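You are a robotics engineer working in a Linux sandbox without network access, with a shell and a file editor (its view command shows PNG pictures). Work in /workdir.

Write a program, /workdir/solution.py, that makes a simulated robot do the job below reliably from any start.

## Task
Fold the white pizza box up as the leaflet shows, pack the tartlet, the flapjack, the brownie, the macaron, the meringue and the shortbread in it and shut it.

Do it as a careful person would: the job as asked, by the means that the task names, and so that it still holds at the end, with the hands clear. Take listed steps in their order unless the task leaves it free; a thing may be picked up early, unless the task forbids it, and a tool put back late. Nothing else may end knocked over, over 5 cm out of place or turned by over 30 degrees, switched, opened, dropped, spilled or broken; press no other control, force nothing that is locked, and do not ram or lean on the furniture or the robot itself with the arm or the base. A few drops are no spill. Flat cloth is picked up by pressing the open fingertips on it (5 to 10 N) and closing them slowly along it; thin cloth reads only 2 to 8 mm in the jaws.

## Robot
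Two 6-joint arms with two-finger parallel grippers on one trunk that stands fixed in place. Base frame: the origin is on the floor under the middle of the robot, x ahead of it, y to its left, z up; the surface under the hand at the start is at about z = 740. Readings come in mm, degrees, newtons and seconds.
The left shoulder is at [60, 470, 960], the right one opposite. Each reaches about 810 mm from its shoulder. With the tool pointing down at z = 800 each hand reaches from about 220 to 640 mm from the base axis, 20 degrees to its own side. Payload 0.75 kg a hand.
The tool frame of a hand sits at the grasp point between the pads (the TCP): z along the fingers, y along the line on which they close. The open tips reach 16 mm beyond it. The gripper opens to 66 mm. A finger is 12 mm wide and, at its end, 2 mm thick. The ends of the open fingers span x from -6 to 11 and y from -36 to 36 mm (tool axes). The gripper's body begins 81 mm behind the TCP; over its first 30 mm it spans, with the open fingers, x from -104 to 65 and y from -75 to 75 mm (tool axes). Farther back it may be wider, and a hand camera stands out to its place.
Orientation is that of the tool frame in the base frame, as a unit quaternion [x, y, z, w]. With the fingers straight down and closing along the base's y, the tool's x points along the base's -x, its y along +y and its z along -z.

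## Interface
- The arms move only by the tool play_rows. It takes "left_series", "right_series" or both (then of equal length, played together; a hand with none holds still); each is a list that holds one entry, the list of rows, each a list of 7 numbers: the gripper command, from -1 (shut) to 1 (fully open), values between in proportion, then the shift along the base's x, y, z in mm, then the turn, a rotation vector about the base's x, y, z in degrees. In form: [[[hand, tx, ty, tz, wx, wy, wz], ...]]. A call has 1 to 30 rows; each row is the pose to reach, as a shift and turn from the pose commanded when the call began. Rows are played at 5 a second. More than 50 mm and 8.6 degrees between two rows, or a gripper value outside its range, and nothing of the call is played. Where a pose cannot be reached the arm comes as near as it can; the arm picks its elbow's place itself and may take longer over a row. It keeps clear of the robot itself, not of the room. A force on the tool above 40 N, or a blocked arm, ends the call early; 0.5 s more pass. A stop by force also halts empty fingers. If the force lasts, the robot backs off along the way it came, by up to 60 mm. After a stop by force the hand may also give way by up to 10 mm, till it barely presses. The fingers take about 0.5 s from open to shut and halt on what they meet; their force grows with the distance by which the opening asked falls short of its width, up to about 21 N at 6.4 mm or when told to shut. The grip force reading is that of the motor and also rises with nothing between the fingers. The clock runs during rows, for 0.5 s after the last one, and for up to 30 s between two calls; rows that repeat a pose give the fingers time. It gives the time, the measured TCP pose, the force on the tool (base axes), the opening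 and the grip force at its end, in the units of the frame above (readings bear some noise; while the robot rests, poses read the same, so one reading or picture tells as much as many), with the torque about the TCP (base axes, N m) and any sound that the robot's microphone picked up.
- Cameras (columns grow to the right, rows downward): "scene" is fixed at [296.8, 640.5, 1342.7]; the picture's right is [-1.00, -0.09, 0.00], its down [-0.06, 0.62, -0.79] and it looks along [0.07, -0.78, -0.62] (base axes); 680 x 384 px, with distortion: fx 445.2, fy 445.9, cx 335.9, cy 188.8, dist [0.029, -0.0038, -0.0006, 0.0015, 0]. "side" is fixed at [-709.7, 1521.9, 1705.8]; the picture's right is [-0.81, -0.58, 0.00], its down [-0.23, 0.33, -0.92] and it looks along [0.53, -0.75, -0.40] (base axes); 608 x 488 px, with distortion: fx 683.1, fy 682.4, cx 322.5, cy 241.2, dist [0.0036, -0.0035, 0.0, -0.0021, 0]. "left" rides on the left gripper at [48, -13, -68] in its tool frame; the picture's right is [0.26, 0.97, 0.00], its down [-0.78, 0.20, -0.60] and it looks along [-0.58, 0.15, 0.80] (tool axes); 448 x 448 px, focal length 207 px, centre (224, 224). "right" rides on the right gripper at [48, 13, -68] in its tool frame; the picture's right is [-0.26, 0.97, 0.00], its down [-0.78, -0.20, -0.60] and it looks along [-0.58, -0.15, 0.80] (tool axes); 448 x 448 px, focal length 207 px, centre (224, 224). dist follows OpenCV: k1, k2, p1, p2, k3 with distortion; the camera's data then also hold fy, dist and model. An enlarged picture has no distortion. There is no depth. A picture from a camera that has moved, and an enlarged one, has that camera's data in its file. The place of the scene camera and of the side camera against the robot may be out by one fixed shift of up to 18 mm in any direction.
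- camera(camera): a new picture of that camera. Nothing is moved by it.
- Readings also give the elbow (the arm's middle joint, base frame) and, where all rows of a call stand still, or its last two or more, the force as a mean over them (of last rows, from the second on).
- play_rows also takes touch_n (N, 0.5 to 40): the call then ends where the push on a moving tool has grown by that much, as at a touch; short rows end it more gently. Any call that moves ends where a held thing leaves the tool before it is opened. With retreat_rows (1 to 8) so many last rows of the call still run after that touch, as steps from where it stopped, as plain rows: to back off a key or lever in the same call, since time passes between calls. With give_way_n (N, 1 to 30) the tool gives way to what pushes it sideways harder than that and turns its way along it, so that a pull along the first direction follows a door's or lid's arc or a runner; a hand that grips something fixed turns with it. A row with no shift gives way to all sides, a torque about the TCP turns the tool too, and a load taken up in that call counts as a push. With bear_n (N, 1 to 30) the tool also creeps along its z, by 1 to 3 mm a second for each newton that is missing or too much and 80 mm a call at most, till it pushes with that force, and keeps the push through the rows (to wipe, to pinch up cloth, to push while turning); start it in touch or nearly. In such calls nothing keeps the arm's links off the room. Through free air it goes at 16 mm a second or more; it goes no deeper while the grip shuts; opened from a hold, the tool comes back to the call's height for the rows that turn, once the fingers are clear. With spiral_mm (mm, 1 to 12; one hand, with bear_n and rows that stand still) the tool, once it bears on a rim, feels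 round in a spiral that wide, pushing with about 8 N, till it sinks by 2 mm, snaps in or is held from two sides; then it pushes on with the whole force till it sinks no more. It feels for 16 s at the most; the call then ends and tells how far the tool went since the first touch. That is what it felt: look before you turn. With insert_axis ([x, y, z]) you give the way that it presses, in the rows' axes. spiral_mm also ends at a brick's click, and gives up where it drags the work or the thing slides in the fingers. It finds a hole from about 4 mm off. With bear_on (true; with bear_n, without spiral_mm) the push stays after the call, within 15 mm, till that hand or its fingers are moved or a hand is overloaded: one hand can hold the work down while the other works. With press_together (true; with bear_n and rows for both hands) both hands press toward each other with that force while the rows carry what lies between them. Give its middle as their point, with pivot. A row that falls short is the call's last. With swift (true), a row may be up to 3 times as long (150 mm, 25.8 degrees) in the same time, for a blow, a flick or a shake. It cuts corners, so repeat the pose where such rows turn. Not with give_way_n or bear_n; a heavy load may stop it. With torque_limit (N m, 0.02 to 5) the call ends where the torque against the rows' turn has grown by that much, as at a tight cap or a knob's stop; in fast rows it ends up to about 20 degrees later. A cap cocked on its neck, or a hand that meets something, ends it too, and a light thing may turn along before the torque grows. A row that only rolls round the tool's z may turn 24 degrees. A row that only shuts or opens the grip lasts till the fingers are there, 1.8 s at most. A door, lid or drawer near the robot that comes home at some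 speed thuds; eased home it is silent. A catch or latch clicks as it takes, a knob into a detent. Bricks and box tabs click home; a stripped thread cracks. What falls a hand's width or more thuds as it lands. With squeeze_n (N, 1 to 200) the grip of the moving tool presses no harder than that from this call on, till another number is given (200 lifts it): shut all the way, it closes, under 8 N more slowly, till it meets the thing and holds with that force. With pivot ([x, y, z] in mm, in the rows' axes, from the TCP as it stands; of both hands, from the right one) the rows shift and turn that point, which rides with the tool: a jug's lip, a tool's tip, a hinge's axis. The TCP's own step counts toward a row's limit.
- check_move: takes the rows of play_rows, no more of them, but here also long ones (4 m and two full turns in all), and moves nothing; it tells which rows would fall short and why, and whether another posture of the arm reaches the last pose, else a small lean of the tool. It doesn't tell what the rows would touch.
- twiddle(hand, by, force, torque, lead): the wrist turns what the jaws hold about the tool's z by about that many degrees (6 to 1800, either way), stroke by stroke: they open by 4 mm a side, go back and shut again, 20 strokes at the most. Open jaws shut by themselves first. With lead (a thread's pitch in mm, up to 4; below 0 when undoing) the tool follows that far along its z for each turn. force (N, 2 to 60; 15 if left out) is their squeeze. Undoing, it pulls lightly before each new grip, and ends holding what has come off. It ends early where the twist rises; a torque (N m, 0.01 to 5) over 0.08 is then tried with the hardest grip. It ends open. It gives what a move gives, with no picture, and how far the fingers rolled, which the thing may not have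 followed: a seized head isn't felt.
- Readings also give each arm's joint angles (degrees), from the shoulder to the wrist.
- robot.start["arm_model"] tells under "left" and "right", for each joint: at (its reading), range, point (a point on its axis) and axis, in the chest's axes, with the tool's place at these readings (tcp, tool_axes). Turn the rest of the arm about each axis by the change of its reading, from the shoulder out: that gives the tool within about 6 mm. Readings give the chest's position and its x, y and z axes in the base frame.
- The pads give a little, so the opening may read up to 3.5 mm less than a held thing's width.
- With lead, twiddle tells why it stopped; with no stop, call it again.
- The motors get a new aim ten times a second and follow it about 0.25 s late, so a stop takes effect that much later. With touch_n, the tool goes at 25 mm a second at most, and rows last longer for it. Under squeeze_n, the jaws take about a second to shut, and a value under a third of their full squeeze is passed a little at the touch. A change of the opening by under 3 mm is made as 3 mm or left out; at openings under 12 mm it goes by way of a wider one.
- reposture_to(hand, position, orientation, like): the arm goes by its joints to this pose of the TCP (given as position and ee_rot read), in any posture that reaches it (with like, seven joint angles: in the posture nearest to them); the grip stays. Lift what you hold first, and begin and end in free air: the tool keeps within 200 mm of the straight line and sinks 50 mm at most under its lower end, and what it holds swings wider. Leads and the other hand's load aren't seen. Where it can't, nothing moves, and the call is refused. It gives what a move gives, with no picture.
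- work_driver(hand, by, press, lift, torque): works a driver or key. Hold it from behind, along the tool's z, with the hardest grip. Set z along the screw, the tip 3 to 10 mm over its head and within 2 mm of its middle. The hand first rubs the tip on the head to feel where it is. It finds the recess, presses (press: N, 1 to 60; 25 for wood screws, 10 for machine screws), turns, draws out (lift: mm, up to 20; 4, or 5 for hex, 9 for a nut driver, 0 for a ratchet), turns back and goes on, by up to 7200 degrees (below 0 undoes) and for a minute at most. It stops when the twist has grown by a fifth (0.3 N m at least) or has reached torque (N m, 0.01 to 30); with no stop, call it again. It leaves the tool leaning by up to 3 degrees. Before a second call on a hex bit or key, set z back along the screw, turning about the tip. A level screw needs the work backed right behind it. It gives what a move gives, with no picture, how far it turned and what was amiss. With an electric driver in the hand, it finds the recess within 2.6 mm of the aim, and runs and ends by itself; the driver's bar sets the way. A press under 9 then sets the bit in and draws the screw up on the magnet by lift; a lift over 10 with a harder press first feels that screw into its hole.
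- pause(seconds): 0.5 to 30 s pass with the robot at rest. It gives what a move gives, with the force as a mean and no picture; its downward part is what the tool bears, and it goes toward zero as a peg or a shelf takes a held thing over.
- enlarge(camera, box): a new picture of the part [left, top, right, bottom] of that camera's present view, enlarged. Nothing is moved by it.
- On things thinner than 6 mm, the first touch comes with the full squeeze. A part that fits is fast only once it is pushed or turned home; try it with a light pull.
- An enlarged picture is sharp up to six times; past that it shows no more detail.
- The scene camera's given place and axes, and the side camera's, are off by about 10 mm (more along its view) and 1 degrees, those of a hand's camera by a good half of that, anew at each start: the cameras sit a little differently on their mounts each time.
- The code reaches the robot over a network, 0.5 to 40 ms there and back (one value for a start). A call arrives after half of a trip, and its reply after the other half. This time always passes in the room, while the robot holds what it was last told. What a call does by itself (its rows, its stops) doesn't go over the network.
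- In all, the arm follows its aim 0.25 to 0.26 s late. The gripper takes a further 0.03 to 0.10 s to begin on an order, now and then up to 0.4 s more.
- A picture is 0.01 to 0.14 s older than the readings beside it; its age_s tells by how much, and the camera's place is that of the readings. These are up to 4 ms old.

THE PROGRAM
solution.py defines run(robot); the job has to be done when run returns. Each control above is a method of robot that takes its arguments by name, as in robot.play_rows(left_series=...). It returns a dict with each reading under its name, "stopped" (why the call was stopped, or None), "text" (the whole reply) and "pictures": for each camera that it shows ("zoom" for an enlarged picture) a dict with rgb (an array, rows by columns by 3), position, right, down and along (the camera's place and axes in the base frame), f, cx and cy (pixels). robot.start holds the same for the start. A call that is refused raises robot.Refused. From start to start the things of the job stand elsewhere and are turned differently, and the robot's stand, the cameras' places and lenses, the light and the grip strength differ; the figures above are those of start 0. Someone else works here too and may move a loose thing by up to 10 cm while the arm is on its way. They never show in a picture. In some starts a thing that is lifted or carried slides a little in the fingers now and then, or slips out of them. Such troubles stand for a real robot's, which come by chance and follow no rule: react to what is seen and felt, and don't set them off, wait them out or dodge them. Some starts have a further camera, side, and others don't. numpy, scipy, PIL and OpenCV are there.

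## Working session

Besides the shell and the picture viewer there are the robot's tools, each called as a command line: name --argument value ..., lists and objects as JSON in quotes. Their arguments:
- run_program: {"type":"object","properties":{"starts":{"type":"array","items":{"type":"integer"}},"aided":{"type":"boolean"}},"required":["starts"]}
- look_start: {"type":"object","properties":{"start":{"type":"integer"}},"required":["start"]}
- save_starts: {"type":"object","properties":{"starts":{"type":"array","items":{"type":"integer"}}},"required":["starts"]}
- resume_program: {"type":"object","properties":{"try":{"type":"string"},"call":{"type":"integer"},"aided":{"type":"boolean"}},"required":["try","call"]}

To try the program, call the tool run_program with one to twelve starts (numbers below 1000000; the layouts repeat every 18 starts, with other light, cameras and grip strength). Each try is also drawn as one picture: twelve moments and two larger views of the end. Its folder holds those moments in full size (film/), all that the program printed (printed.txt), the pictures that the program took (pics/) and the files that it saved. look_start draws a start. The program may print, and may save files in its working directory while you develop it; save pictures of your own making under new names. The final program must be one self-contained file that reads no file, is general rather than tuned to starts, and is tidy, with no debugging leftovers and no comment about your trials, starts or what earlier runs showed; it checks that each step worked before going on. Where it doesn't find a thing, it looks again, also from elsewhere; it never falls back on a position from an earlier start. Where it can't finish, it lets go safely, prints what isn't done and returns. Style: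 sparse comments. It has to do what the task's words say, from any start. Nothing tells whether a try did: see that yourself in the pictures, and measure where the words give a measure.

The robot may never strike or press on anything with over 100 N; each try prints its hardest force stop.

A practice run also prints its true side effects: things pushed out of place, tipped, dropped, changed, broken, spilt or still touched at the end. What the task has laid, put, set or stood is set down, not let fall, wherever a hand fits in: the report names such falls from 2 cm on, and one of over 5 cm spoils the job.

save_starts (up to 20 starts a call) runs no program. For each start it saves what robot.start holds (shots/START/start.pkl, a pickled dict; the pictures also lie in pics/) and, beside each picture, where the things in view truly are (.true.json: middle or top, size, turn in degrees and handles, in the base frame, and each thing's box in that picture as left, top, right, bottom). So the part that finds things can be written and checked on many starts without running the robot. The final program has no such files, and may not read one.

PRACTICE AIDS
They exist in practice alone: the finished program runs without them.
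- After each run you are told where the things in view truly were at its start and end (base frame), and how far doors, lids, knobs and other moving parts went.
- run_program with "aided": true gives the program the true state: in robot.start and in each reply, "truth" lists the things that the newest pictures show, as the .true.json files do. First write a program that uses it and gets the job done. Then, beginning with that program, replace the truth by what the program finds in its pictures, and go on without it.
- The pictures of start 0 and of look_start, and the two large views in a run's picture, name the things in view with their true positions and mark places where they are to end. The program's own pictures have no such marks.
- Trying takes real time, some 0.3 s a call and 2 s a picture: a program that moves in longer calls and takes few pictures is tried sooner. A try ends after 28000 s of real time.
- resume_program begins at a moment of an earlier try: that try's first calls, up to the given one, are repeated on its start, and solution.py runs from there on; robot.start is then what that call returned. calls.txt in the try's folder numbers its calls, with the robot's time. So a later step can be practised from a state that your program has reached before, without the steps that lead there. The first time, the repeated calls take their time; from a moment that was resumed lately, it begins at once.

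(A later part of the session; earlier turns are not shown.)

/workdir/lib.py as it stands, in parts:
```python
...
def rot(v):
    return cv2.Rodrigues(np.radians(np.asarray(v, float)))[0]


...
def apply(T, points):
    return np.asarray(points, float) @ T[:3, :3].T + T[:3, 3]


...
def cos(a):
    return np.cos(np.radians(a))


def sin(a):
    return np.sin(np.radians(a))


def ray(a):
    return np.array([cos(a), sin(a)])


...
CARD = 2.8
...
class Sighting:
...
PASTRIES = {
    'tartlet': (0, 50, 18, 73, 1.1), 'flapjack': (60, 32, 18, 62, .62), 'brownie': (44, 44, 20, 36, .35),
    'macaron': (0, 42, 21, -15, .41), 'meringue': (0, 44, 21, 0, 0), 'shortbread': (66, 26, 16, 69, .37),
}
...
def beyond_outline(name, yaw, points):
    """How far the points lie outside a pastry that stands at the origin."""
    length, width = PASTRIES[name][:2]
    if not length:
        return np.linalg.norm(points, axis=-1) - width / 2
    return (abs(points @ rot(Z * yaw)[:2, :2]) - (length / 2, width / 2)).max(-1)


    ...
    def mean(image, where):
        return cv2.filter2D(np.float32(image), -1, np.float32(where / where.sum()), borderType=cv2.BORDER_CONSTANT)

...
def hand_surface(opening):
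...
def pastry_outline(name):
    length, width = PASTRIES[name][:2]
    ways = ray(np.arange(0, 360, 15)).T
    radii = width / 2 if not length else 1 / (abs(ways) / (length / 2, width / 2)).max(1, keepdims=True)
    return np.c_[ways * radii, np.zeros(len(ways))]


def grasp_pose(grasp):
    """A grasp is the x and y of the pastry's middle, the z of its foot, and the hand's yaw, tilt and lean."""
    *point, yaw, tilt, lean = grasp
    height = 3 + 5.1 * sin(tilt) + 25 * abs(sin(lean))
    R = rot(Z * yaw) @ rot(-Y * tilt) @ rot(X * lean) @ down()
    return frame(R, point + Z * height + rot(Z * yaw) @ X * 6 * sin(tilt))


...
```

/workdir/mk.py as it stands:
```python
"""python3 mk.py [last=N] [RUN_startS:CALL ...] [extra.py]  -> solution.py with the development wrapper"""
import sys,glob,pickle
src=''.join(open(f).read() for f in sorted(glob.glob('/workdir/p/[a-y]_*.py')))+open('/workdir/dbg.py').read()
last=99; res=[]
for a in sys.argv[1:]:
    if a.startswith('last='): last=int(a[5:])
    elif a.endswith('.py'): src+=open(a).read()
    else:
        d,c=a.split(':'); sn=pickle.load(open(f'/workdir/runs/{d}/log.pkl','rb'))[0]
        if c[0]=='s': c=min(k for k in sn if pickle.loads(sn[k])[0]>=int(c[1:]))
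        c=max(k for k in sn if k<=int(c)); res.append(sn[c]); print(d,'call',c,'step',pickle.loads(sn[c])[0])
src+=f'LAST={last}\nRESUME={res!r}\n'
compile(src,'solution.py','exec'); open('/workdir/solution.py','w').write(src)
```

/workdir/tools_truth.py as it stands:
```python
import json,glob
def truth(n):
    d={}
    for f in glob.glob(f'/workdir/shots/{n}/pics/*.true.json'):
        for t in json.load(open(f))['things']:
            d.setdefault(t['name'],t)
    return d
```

```bash
cd /workdir; grep -A9 '^1 \[' /tmp/d1.txt | cut -c1-250; grep -A8 '^10 \[' /tmp/d2.txt | cut -c1-200; grep "sim.*move" /tmp/d1.txt | cut -c1-200
cat > t12.py <<'E'
from off import *
rng=np.random.default_rng(int(sys.argv[1]))
names=list(PASTRIES); OUT={n:pastry_outline(n) for n in names}; SUR={n:hand_surface(PASTRIES[n][1]+6) for n in names}
def walls(p):
    x,y=p[:,0],p[:,1]; return np.max([np.min([98.5-abs(x),y+96,100-y],0),abs(x)-106,-110-y],0)
def cl(L):
    out=[]
    for k,n in enumerate(names):
        x,y,yaw=L[k]; P=np.concatenate([apply(grasp_pose((x,y,CARD,yaw,t,0)),SUR[n]) for t in (0,18)]); O=OUT[n]@rot(Z*yaw).T+(x,y,CARD)
        c=[np.maximum(walls(P),P[:,2]-53).min()+2,walls(O).min()-4]
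        for j in range(k):
            c+=[np.maximum(beyond_outline(names[j],L[j,2],P[:,:2]-L[j,:2]),P[:,2]-16+0*P[:,2]).min(),beyond_outline(names[j],L[j,2],O[:,:2]-L[j,:2]).min()]
        out.append(min(c))
    return np.array(out)
def f(L):
    c=cl(L); reach=L[:,:2]@ray(115)-216*sin(18)*cos(L[:,2]-115)+67
    return -2*np.log(np.exp(-c/2).sum())-.06*reach.max()-.01*abs(L[:,2]-105).mean()
for L in ([(-48,-2,90),(0,44,90),(50,-2,90),(-52,-58,90),(52,-58,90),(0,-32,90)],[(-45,20,110),(5,44,90),(50,-50,90),(-52,-50,110),(52,15,110),(0,-32,90)],
          [(-30,-5,100),(-20,52,90),(35,-5,90),(-35,-60,100),(35,-60,100),(35,52,90)]):
    L=np.array(L,float); v=f(L)
    for i in range(2500):
        M=L.copy(); k=rng.choice(6,rng.integers(1,3)); M[k]+=rng.normal(size=(len(k),3))*(3,3,8)*rng.choice([.4,1,2]); M[:,2]=np.clip(M[:,2],60,160); w=f(M)
        if w>v-.05*(1-i/2500)*rng.exponential(): L,v=M,w
    print('%.1f'%v,L.round().astype(int).tolist(),cl(L))
E
(python3 t12.py 0 & python3 t12.py 1; wait)
```

```text
1 [ 383.3 -205.7  177.9] foot 561.4249151193483 edge 210.11104052324742
    near wall move [ 383. -206.  178.] -> [ 390.  -210.   177.9] [  0.  -10.    2.8]
    far wall move [ 390. -210.  178.] -> [ 360.  -210.   177.9] [103.   0.  30.]
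    fold_front move [ 360. -210.  178.] -> [ 370. -130.  168.] [103.   0.  30.]
    near wing move [ 370. -130.  168.] -> [ 410. -110.  180.] [103.   0.  30.]
    pack move [ 410. -110.  180.] -> [ 280. -100.  186.] [-103.    0.   30.]
    shut move [ 280. -100.  186.] -> [ 320. -100.  174.] [-103.    0.   30.]
    sim 991 s, cpu 28 s {('move', 'r'): [-29, 138, 51], ('near wall', 'r'): [-4, 0, 67], ('pack', 'r'): [35, 283, 119], ('pack', 'l'): [-6, 0, 120], ('shut', 'r'): [3, 431, 119]}
    near {'shut': (1, 'l', [0, -150, 95]), 'fold_front': (19, 'r', [-70, -98, 52]), 'raise_lid': (59, 'r', [0, 38, 179])}
    ta -3/15/0 c19 m24 >(-48,12) -150/15 c7 m8 | fl -79/10/0 c15 m92 >(12,12) -180/10 c7 m7 | br 32/0/0 c19 m124 >(16,-48) -180/0 c15 m9 | ma 0/0/0 c8 m56 >(-48,-52) -180/0 c6 m15 | me 24/35/0 c48 m8 >(56,44) 135/35 c7 m10 | sh -54/0/0 c99 m58 >(64,-
10 [ 266.9 -232.8  172.8] foot 492 edge 110
    near wall move [ 267. -233.  173.] -> [ 340. -260.  180.] [-103.    0.   30.]
    near wall move [ 340. -260.  180.] -> [ 370. -270.  174.] [-103.   55.   30.]
    near wall TIGHT [-7, 63, 74, 54] box -1
    near front ear move [ 370. -270.  174.] -> [ 340. -310.  174.] [103.   0.  30.]
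    far front ear move [ 340. -310.  174.] -> [ 320. -320.  180.] [-103.    0.   30.]
    near back ear move [ 320. -320.  180.] -> [ 360. -320.  174.] [103.   0.  30.]
    fold_front move [ 360. -320.  174.] -> [ 270. -250.  174.] [  0.  -10.    2.8]
    fold_front move [ 270. -250.  174.] -> [ 320. -180.  162.] [-103.    0.   30.]
    sim 991 s, cpu 28 s {('move', 'r'): [-29, 138, 51], ('near wall', 'r'): [-4, 0, 67], ('pack', 'r'): [35, 283, 119], ('pack', 'l'): [-6, 0, 120], ('shut', 'r'): [3, 431, 119]}
    sim 985 s, cpu 19 s {('move', 'r'): [-2, 0, 76], ('near wall', 'r'): [-12, 0, 76], ('pack', 'l'): [-8, 14, 73]}
    sim 957 s, cpu 15 s {('move', 'r'): [-2, 0, 60], ('pack', 'r'): [-25, 14, 38]}
1.8 [[-45, -2, 100], [1, 43, 101], [50, -4, 86], [-46, -58, 89], [42, -58, 91], [-1, -34, 94]] [ 8.8 10.9  7.8  9.7  9.6  5.8]
3.0 [[-46, 17, 96], [22, 51, 105], [46, -58, 90], [-43, -55, 92], [49, -4, 86], [0, -19, 97]] [ 8.8 11.1  9.2 11.1  8.2  7.8]
2.8 [[-48, -2, 158], [-5, 50, 109], [36, -8, 93], [-25, -55, 91], [44, -60, 90], [46, 55, 93]] [12.3 12.7 10.6 11.1  8.   7.5]
1.8 [[-45, 4, 104], [8, 52, 114], [50, -5, 85], [-47, -51, 100], [46, -59, 90], [0, -40, 103]] [ 8.8 12.6  8.6  8.8  9.2  5.8]
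0.8 [[-41, 0, 108], [18, 25, 103], [48, -54, 87], [-51, -55, 95], [61, 25, 160], [-3, -47, 67]] [ 8.8 10.4  8.8  8.7  2.8  5.8]
3.0 [[-57, -4, 158], [-7, 41, 122], [45, -8, 88], [-29, -55, 90], [32, -60, 90], [42, 55, 123]] [ 8.8 13.8  9.5 11.1  7.8  8.8]
```

```bash
cd /workdir && ls -la . p && wc -l p/* dbg.py mk.py dry.py
```

```text
.:
total 728
drwxr-xr-x  10 agent agent   4096 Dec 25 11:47 .
drwxr-xr-x  22 root  root    4096 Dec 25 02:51 ..
-rw-r--r--   1 agent agent  91253 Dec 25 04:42 Z.pkl
-rw-r--r--   1 agent agent   1133 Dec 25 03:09 an1.py
-rw-r--r--   1 agent agent    784 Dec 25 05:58 an10.py
-rw-r--r--   1 agent agent   1625 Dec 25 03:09 an2.py
-rw-r--r--   1 agent agent   1841 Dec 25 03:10 an3.py
-rw-r--r--   1 agent agent    759 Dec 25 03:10 an4.py
-rw-r--r--   1 agent agent    720 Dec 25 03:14 an5.py
-rw-r--r--   1 agent agent   1236 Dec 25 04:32 an6.py
-rw-r--r--   1 agent agent   2035 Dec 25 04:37 an7.py
-rw-r--r--   1 agent agent   1394 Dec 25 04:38 an8.py
-rw-r--r--   1 agent agent   1672 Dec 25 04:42 an9.py
-rw-r--r--   1 agent agent 111354 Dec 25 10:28 cal84.pkl
-rw-r--r--   1 agent agent   5095 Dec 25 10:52 dbg.py
-rw-r--r--   1 agent agent   1521 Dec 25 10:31 dbg_cal.py
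-rw-r--r--   1 agent agent   5659 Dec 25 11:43 dry.py
-rw-r--r--   1 agent agent 164588 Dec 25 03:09 fit5.pkl
-rw-r--r--   1 agent agent   1101 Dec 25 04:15 lay.py
-rw-r--r--   1 agent agent  99760 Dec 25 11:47 lib.py
-rw-r--r--   1 agent agent    449 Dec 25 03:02 lp.py
-rw-r--r--   1 agent agent    777 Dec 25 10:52 mk.py
-rw-r--r--   1 agent agent    338 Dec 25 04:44 mk0.sh
-rw-r--r--   1 agent agent    941 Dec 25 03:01 mont.py
-rw-r--r--   1 agent agent   1204 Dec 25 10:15 off.py
drwxr-xr-x   2 agent agent   4096 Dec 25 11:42 p
drwxr-xr-x   2 agent agent   4096 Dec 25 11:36 p_old1
drwxr-xr-x   2 agent agent   4096 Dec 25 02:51 pics
-rw-r--r--   1 agent agent    716 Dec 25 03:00 rect.py
-rw-r--r--   1 agent agent   1093 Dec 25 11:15 rl.py
drwxr-xr-x 105 agent agent   4096 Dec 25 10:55 runs
drwxr-xr-x  20 agent agent   4096 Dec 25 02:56 shots
-rw-r--r--   1 agent agent  72367 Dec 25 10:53 solution.py
drwxr-xr-x   2 agent agent   4096 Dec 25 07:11 src
drwxr-xr-x   3 agent agent   4096 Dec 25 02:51 start0
-rw-r--r--   1 agent agent    538 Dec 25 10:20 t1.py
-rw-r--r--   1 agent agent    326 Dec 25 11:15 t10.py
-rw-r--r--   1 agent agent   1346 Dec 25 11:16 t11.py
-rw-r--r--   1 agent agent   1518 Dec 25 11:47 t12.py
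-rw-r--r--   1 agent agent    304 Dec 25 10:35 t2.py
-rw-r--r--   1 agent agent    635 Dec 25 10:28 t3.py
-rw-r--r--   1 agent agent   1660 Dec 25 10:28 t4.py
-rw-r--r--   1 agent agent    695 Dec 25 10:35 t5.py
-rw-r--r--   1 agent agent    365 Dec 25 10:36 t6.py
-rw-r--r--   1 agent agent   1046 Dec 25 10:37 t7.py
-rw-r--r--   1 agent agent    672 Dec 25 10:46 t8.py
-rw-r--r--   1 agent agent    635 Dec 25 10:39 t9.py
-rw-r--r--   1 agent agent    202 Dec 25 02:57 tools_truth.py
-rw-r--r--   1 agent agent    560 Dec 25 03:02 truepose.npy
drwxr-xr-x   2 agent agent   4096 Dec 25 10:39 v

p:
total 132
drwxr-xr-x  2 agent agent  4096 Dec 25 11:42 .
drwxr-xr-x 10 agent agent  4096 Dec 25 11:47 ..
-rw-r--r--  1 agent agent  1895 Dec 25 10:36 a_geo.py
-rw-r--r--  1 agent agent  5668 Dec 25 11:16 b_box.py
-rw-r--r--  1 agent agent 11367 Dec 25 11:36 c_arm.py
-rw-r--r--  1 agent agent 13696 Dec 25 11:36 d_see.py
-rw-r--r--  1 agent agent  2722 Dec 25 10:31 e_cal.py
-rw-r--r--  1 agent agent  3416 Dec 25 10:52 e_food.py
-rw-r--r--  1 agent agent  5839 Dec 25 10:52 f_room.py
-rw-r--r--  1 agent agent 14329 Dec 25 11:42 g_bench.py
-rw-r--r--  1 agent agent 13009 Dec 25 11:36 h_fold.py
-rw-r--r--  1 agent agent  6692 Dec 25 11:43 i_front.py
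-rw-r--r--  1 agent agent  8330 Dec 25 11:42 j_lid.py
-rw-r--r--  1 agent agent 10092 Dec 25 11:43 k_pack.py
-rw-r--r--  1 agent agent  2705 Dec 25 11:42 y_run.py
   100 p/a_geo.py
   126 p/b_box.py
   236 p/c_arm.py
   256 p/d_see.py
    55 p/e_cal.py
    67 p/e_food.py
   101 p/f_room.py
   314 p/g_bench.py
   241 p/h_fold.py
   133 p/i_front.py
   184 p/j_lid.py
   209 p/k_pack.py
    91 p/y_run.py
    86 dbg.py
    13 mk.py
    88 dry.py
  2300 total
```

```bash
cd /workdir && cat p/a_geo.py p/b_box.py p/c_arm.py
```

```text
"""Fold a pizza box, pack six pastries in it and shut it. Lengths in mm, angles in degrees, forces in N."""
import cv2
import numpy as np
from scipy.optimize import least_squares
from scipy.spatial.transform import Rotation

X, Y, Z = np.eye(3)
TABLE = 740.0


class Failed(Exception):
    pass


class Blocked(Exception):
    pass


# ---------------------------------------------------------------- geometry

def rot(v):
    return cv2.Rodrigues(np.radians(np.asarray(v, float)))[0]


def rotvec(R):
    return np.degrees(cv2.Rodrigues(np.ascontiguousarray(R))[0][:, 0])


def frame(R=None, p=(0, 0, 0)):
    T = np.eye(4)
    T[:3, 3] = p
    if R is not None:
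        T[:3, :3] = R
    return T


def shift(x=0, y=0, z=0):
    return frame(None, (x, y, z))


def about(point, turn):
    R = rot(turn)
    return frame(R, point - R @ point)


def inv(T):
    return frame(T[:3, :3].T, -T[:3, 3] @ T[:3, :3])


def apply(T, points):
    return np.asarray(points, float) @ T[:3, :3].T + T[:3, 3]


def nudge(T, d):
    return frame(rot(d[3:]) @ T[:3, :3], T[:3, 3] + d[:3])


def delta(A, B):
    return np.r_[B[:3, 3] - A[:3, 3], rotvec(B[:3, :3] @ A[:3, :3].T)]


def gap(A, B):
    return np.linalg.norm(delta(A, B).reshape(2, 3), axis=1)


def blend(A, B, t):
    return nudge(A, t * delta(A, B))


def on_table(pose):
    return frame(rot(Z * pose[2]), (pose[0], pose[1], TABLE))


def cos(a):
    return np.cos(np.radians(a))


def sin(a):
    return np.sin(np.radians(a))


def ray(a):
    return np.array([cos(a), sin(a)])


def heading(v):
    return np.degrees(np.arctan2(v[1], v[0]))


def wrap(a):
    return (a + 180) % 360 - 180


def down(yaw=0):
    return rot(Z * yaw) @ np.diag([-1.0, 1, -1])


def tip_pose(point, R, y=0):
    """The hand's pose that puts a fingertip, y to the side of its middle, at the point."""
    return frame(R, np.asarray(point, float) - y * R[:, 1])


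# ---------------------------------------------------------------- the box
# Box frame: origin under the middle of the base, +x to the "near" side, +y to the lid.

CARD = 2.8


def mirrored(half):
    return half + [(-x, y) for x, y in half[::-1]]


def box_panels():
    """name: (parent, point on the crease, direction away from it, outline of the flat panel)"""
    panels = {
        'base': (None, None, None, mirrored([(101.5, -106.6), (101.5, 106.4)])),
        'front': ('base', (0, -106.6), -90, mirrored([(102.6, -154.6), (102.6, -106.6)])),
        'rim': ('front', (0, -154.6), -90, mirrored([(99, -161.4), (99, -154.6)])),
        'inner': ('rim', (0, -161.4), -90, mirrored([(40, -205.4), (41, -208.4), (70.5, -208.4), (71.5, -205.4),
                                                    (95.5, -205.4), (99, -161.4)])),
        'back': ('base', (0, 106.4), 90, mirrored([(101.6, 106.4), (101.6, 154.6)])),
        'lid': ('back', (0, 154.6), 90, mirrored([(98.3, 154.6), (98.3, 357.4)])),
        'flap': ('lid', (0, 357.4), 90, mirrored([(92.2, 357.4), (80.8, 397)])),
    }
    halves = {
        'wall': ('base', (101.5, 0), 0, [(101.5, -103.2), (149.6, -103.2), (149.6, 103.2), (101.5, 103.2)]),
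        'front ear': ('wall', (125, -103.2), -90, [(104.6, -161.7), (137.5, -161.7), (147.3, -142),
                                                  (147.3, -103.2), (104.6, -103.2)]),
        'back ear': ('wall', (125, 103.2), 90, [(104.8, 103.2), (147.8, 103.2), (147.8, 138.5),
                                                (137.8, 157.8), (105, 157.8)]),
        'wing': ('lid', (98.3, 270), 0, [(98.3, 160.4), (106.1, 162.4), (115, 169.2), (127.1, 185.5),
                                         (137.4, 204), (137.4, 335), (98.3, 350)]),
    }
    for side, s in (('near ', 1), ('far ', -1)):
        for name, (parent, (x, y), way, outline) in halves.items():
            panels[side + name] = (side + parent if parent == 'wall' else parent, (s * x, y),
                                   way or 90 - 90 * s, [(s * u, v) for u, v in outline[::s]])
    return panels


PANELS = box_panels()
NAMES = list(PANELS)
SLOTS = [[(x, -101.4), (x, -97.1), (x + 36.2, -97.1), (x + 36.2, -101.4)] for x in (37.8, -74)]
PLAN_SCALE, PLAN_ORIGIN = 4, np.array([155, 215])


def plan_cell(points):
    return (np.asarray(points) + PLAN_ORIGIN) * PLAN_SCALE


def box_plan():
    plan = np.full((620 * PLAN_SCALE, 310 * PLAN_SCALE), -1, np.int8)
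    shapes = [(k, PANELS[name][3]) for k, name in enumerate(NAMES)] + [(-1, slot) for slot in SLOTS]
    for k, outline in shapes:
        cv2.fillPoly(plan, [np.int32(plan_cell(outline) * 8 - 4)], k, shift=3)
    return plan


PLAN = box_plan()


def panel_at(points):
    cell = np.clip(plan_cell(points), 0, np.array(PLAN.shape[::-1]) - 1).astype(int)
    return PLAN[cell[..., 1], cell[..., 0]]


def box_edges(step=5):
    """Points along the edges of both faces of all panels: panel, point, direction, is it a crease."""
    rows = []
    for k, outline in [(k, PANELS[name][3]) for k, name in enumerate(NAMES)] + [(0, slot) for slot in SLOTS]:
        outline = np.array(outline, float)
        for a, b in zip(outline, np.roll(outline, -1, 0)):
            length = np.linalg.norm(b - a)
            n, d = int(length / step), (b - a) / length
            for t in (np.arange(n) + .5) / max(n, 1):
                p = a + t * (b - a)
                crease = panel_at(p + .8 * np.array([d[1], -d[0]])) >= 0
                rows += [(k, *p, z, *d, 0, crease) for z in (0, CARD)]
    rows = np.array(rows)
    return rows[:, 0].astype(int), rows[:, 1:4], rows[:, 4:7], rows[:, 7] > 0


EDGE_PANEL, EDGE_POINT, EDGE_WAY, EDGE_CREASE = box_edges()


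def panel_frames(angles, base=np.eye(4)):
    frames = {'base': base}
    for name, (parent, point, way, _) in list(PANELS.items())[1:]:
        a = angles.get(name, 0)
        frames[name] = frames[parent]
        if a:
            frames[name] = frames[name] @ about(np.array([*point, CARD / 2]), a * np.array([sin(way), -cos(way), 0]))
    return frames


def hangs_on(name, others):
    return name is not None and (name in others or hangs_on(PANELS[name][0], others))


def panel_bounds(outline):
    """The planes (normal, distance) round a panel: its two faces, then the sides of its convex hull."""
    hull = cv2.convexHull(np.float32(outline))[:, 0]
    ways = np.roll(hull, -1, 0) - hull
    normals = np.c_[ways[:, 1], -ways[:, 0]] / np.linalg.norm(ways, axis=1)[:, None]
    sides = [(*n, 0, n @ p) for n, p in zip(normals, hull)]
    return [(0, 0, -1, 0), (0, 0, 1, CARD)] + (2 * sides)[:8]


BOUNDS = np.array([panel_bounds(PANELS[name][3]) for name in NAMES], np.float32)


def cast(frames, origin, rays):
    """What each ray meets first: its depth, and whether that is a white face."""
    start = np.einsum('ki,kij->kj', origin - frames[:, :3, 3], frames[:, :3, :3])
    room = BOUNDS[..., 3] - np.einsum('kpi,ki->kp', BOUNDS[..., :3], start)
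    rate = np.float32(BOUNDS[..., :3] @ frames[:, :3, :3].transpose(0, 2, 1)) @ np.float32(rays.T) + np.float32(1e-12)
    t = np.float32(room[..., None]) / rate
    entries = np.where(rate < 0, t, -np.inf)
    entry = entries.max(1)
    depth = np.where((entry > 0) & (entry < np.where(rate > 0, t, np.inf).min(1)), entry, np.inf)
    first, n = depth.argmin(0), np.arange(len(rays))
    depth = depth[first, n]
    point = start[first] + np.minimum(depth, 1e4)[:, None] * np.einsum('ni,nij->nj', rays, frames[first, :3, :3])
    card = panel_at(point[:, :2]) >= 0
    face = entries[first, :, n].argmax(1) < 2
    return np.where(face & ~card, np.inf, depth), face & card & np.isfinite(depth)


# ---------------------------------------------------------------- the arms

JOINTS = [0, 1, 3, 4, 5, 6]
STIFFNESS = np.array([1.5, 4.8, 4.0, 1.0, 1.9, .3])    # N m per degree
SAG = np.array([0, -.14, -.16, -.7, -.4, 0])           # degrees per N m of own weight
FRICTION = np.array([.26, .17, .2, .22, .18, .33])     # degrees
LOAD_FRICTION = np.array([0, .078, .11, 0, 0, 0])      # degrees per N m
TIPS = shift(3, 0, 16)    # a hand's pose is that of the point between its fingertips
WRIST, NEAREST, REACH = 216, 150, 592


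class Chain:
    def __init__(self, start, name):
        model = start['arm_model'][name]
        chest = frame(Rotation.from_matrix(np.array(start['chest axes']).T).as_matrix(), start['chest position'])
        self.at, self.range = np.array(model['at'])[JOINTS], np.array(model['range'])[JOINTS]
        self.points = apply(chest, model['point'])[JOINTS]
        axes = np.array(model['axis'])[JOINTS] @ chest[:3, :3].T
        self.axes = axes / np.linalg.norm(axes, axis=1)[:, None]
        self.tool = chest @ frame(Rotation.from_matrix(np.array(model['tool_axes']).T).as_matrix(), model['tcp'])
        self.shoulder = self.points[1]

    def links(self, q):
        T, points, axes = np.eye(4), [], []
        for point, axis, turn in zip(self.points, self.axes, q - self.at):
            points.append(T[:3, :3] @ point + T[:3, 3])
            axes.append(T[:3, :3] @ axis)
            T = T @ about(point, axis * turn)
        return T @ self.tool, np.array(points), np.array(axes)

    def pose(self, q):
        return self.links(q)[0]

    def jacobian(self, q):
        T, points, axes = self.links(q)
        return T, np.vstack([np.radians(np.cross(axes, T[:3, 3] - points)).T, axes.T])

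    def weight(self, q):
        T, p, axes = self.links(q)
        mass = np.array([.79, .32, .41, .12, .62])
        centre = np.array([.3 * p[1] + .7 * p[2], .65 * p[2] + .35 * p[4], .17 * p[2] + .83 * p[4],
                           *apply(T, [(0, 0, -160), (-25, 0, -100)])])
        arm = np.einsum('jk,k,jki->ji', np.triu(np.ones((6, 5)), -1), mass, centre[None] - p[:, None])
        return 9.81e-3 * (arm[:, 0] * axes[:, 1] - arm[:, 1] * axes[:, 0])

    def solve(self, T, q):
        q, weights = np.array(q, float), np.array([1, 1, 1, 3, 3, 3])
        for _ in range(40):
            now, J = self.jacobian(q)
            e, J = delta(now, T), J * weights[:, None]
            if abs(e).max() < .02:
                break
            d = np.linalg.solve(J.T @ J + .02 * np.eye(6), J.T @ (e * weights))
            q = np.clip(q + d * min(1, 20 / (abs(d).max() + 1e-9)), *self.range.T)
        return q


class Link:
    """Passes calls to the robot and keeps its last readings."""

    def __init__(self, robot):
        self.robot, self.last, self.arms = robot, robot.start, []

    def __call__(self, control, **arguments):
        reply = getattr(self.robot, control)(**arguments)
        if 'right_position' in reply:
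            self.last = reply
        return reply


class Arm:
    """Moves the true tool: undoes the joints' offsets, and leads the soft joints by their sag, friction and load."""

    def __init__(self, link, name):
        self.link, self.name = link, name
        link.arms.append(self)
        self.chain = Chain(link.last, name)
        self.shoulder = self.chain.shoulder
        self.nominal_mount = inv(self.read() @ TIPS) @ camera_pose(link.last['pictures'][name])
        self.calibrate(np.zeros(18))
        self.opening, self.trim, self.slip = self.width, np.zeros((2, 6)), np.zeros(6)
        self.command, self.loaded, self.goal, self.planned = None, False, self.pose, self.joints

    def calibrate(self, errors):
        self.errors, self.offsets = errors, errors[:6]
        self.base = shift(*errors[6:9]) @ about(self.shoulder, errors[9:12])
        self.mount = nudge(self.nominal_mount, errors[12:])

    def read(self):
        last = self.link.last
        return frame(Rotation.from_quat(last[self.name + '_ee_rot']).as_matrix(), last[self.name + '_position'])

    @property
    def joints(self):
        q = np.array(self.link.last[self.name + '_joint angles'])[JOINTS]
        T, J = self.chain.jacobian(q)
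        return q + np.linalg.solve(J.T @ J + np.eye(6), J.T @ delta(T, self.read()))

    @property
    def pose(self):
        return self.pose_at(self.joints)

    @property
    def width(self):
        return self.link.last[self.name + '_width']

    @property
    def force(self):
        return np.array(self.link.last[self.name + '_ft_force'])

    @property
    def balls(self):
        """Balls (centre, radius) that cover the hand and the forearm."""
        hand = np.array([(-.08 * h, side * (self.width / 2 + 1 + .2 * h), -h, 7 + .3 * h)
                         for side in (1, -1) for h in (3, 12, 24, 38, 56, 78)]
                        + [(0, 42, -110, 45), (0, -42, -110, 45), (50, 0, -100, 42), (-62, 0, -128, 58), (0, 0, -165, 55)])
        forearm = np.linspace(apply(self.pose, (0, 0, -WRIST)), self.link.last[self.name + '_elbow'], 6)
        return np.r_[np.c_[apply(self.pose, hand[:, :3]), hand[:, 3]], np.c_[forearm, np.full(6, 55)]]

    def pose_at(self, q):
        return self.base @ self.chain.pose(q + self.offsets) @ TIPS

    def joints_for(self, T, near):
        return self.chain.solve(inv(self.base) @ T @ inv(TIPS), near + self.offsets) - self.offsets

    def roll(self, T):
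        wrist = apply(T, (0, 0, -WRIST))
        return wrap(heading(wrist - self.shoulder) - heading((T[1, 1] - T[0, 0], -T[1, 0] - T[0, 1])))

    def posture(self, T):
        sign = self.chain.axes[0, 2]
        bearing = heading(apply(T, (0, 0, -WRIST)) - self.shoulder)
        return self.joints_for(T, np.array([sign * bearing, 20, 80, 0, 80, np.clip(sign * self.roll(T), -170, 170)]))

    def slack(self, T):
        """How far the wrist is from the limits of its reach and of its bend, for one pose or many."""
        tool = T[..., :3, 2]
        wrist = T[..., :3, 3] - WRIST * tool - self.shoulder
        far, out = np.linalg.norm(wrist, axis=-1), np.linalg.norm(wrist[..., :2], axis=-1)
        forearm = np.arctan2(wrist[..., 2], out) - np.arccos(np.minimum(far / 606, 1))
        bend = np.degrees(np.arccos(np.clip((wrist * tool)[..., :2].sum(-1) / out * np.cos(forearm)
                                            + tool[..., 2] * np.sin(forearm), -1, 1)))
        return np.min([REACH - far, out - NEAREST, 4 * (bend - 12), 4 * (122 - bend)], 0)

    def resync(self):
        """Gives the robot a known commanded pose again; only in free air."""
        target = shift(z=6) @ self.read()
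        like = np.insert(self.posture(self.pose), 2, 0)
        like[6] += 360 * np.round((self.joints[5] - like[6]) / 360)
        self.link('reposture_to', hand=self.name, position=target[:3, 3].tolist(),
                  orientation=Rotation.from_matrix(target[:3, :3]).as_quat().tolist(),
                  like=like.tolist())
        self.command, self.synced, self.loaded, self.goal = target, True, False, self.pose

    def lead(self, q, torque=0):
        weight = self.chain.weight(q)
        return SAG * weight + (FRICTION + LOAD_FRICTION * abs(weight - torque)) * self.slip + torque / STIFFNESS

    def play(self, poses, openings=None, push=(0, 0, 0), finger=0, **options):
        """Follows the poses, pushing with the given force at the given fingertip (-1, 0 or 1)."""
        if self.command is None:
            self.resync()
        push = np.broadcast_to(np.asarray(push, float), (len(poses), 3))
        openings = np.broadcast_to(np.clip(self.opening if openings is None else openings, 0, 66), len(poses))
        loaded, before = bool(push.any()), self.joints
        q = self.planned if loaded and self.loaded else before
        rows, last, travel = [], self.command, np.zeros(6)
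        limit = np.array([48, 8.3]) * (3 if options.get('swift') else 1)
        for T, force, opening in zip(poses, push, openings):
            d = self.joints_for(T, q) - q
            q, travel = q + d, np.where(travel * d < 0, 0, travel) + d
            self.slip = np.sign(d) + (self.slip - np.sign(d)) * np.exp(-abs(d) / (.25 if loaded else .06))
            J = self.chain.jacobian(q)[1]
            moment = np.cross(T[:3, :3] @ apply(TIPS, Y * finger * opening / 2), force)
            torque = (np.degrees(J[:3].T @ force) + J[3:].T @ moment) / 1000
            aim = q + self.lead(q, torque) + self.trim[0] * (1 - self.slip) / 2 + self.trim[1] * (1 + self.slip) / 2
            target = self.chain.pose(aim)
            n = int(max(1, *np.ceil(gap(last, target) / limit)))
            rows += [(blend(last, target, k / n), self.opening + (opening - self.opening) * k / n)
                     for k in range(1, n + 1)]
            last, self.opening = target, float(opening)
        self.planned, self.goal, self.loaded = q, poses[-1], loaded
        self.send(rows, options)
        if not loaded:
            q = self.joints
            if abs(q - self.planned).max() > 15:
                self.lose('astray')
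            self.trim *= np.exp(-abs(q - before) / 30)
            miss = np.clip(aim - q - self.lead(q), -1, 1)
            for k, way in enumerate((-1, 1)):
                self.trim[k] += np.where((self.slip * way > .7) & (travel * way > .08), .7 * (miss - self.trim[k]), 0)
        return self.link.last

    def send(self, rows, options):
        for k in range(0, len(rows), 30):
            series = [[w / 33 - 1, *delta(self.command, T).tolist()] for T, w in rows[k:k + 30]]
            reply = self.link('play_rows', **{self.name + '_series': [series]}, **options)
            self.command = rows[k:k + 30][-1][0]
            if reply['stopped'] or 'measured one' in reply['text']:
                self.lose(reply['stopped'] or 'out of reach')

    def lose(self, why):
        self.command, self.planned, self.goal = self.read(), self.joints, self.pose
        self.synced = self.loaded = False
        raise Blocked(f'{self.name} arm: {why}')

    def go(self, T, opening=None, step=30, turn=7, hold=0, **options):
        n = int(max(1, *np.ceil(gap(self.goal, T) / (step, turn))))
        return self.play([blend(self.goal, T, min(k / n, 1)) for k in range(1, n + 1 + hold)], opening, **options)

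    def rise(self, height, **options):
        return self.go(shift(z=height) @ self.goal, **options)

    def fly(self, T, opening=None, speed=2):
        """A move in free air: straight for the tool, and by the joints for its turn."""
        if self.command is None or not self.synced:
            self.resync()
        start, q = self.pose, self.joints
        turn = self.posture(T) - q
        n = int(max(abs(turn).max() / 7.5, gap(start, T)[0] / 35) / speed) + 1
        poses = [frame(self.pose_at(q + t * turn)[:3, :3], start[:3, 3] + t * (T[:3, 3] - start[:3, 3]))
                 for t in np.arange(1, n + 1) / n]
        self.play(poses, opening, **({'swift': True} if speed > 1 else {}))

    def settle(self, tries=2, tolerance=1):
        for _ in range(tries):
            miss = gap(self.pose, self.goal)
            if miss[0] < tolerance and miss[1] < .4 * tolerance:
                break
            self.play([self.goal])

    def look(self):
        self.link('pause', seconds=.7)
        return View(self, self.link('camera', camera=self.name)['pictures'][self.name])
```

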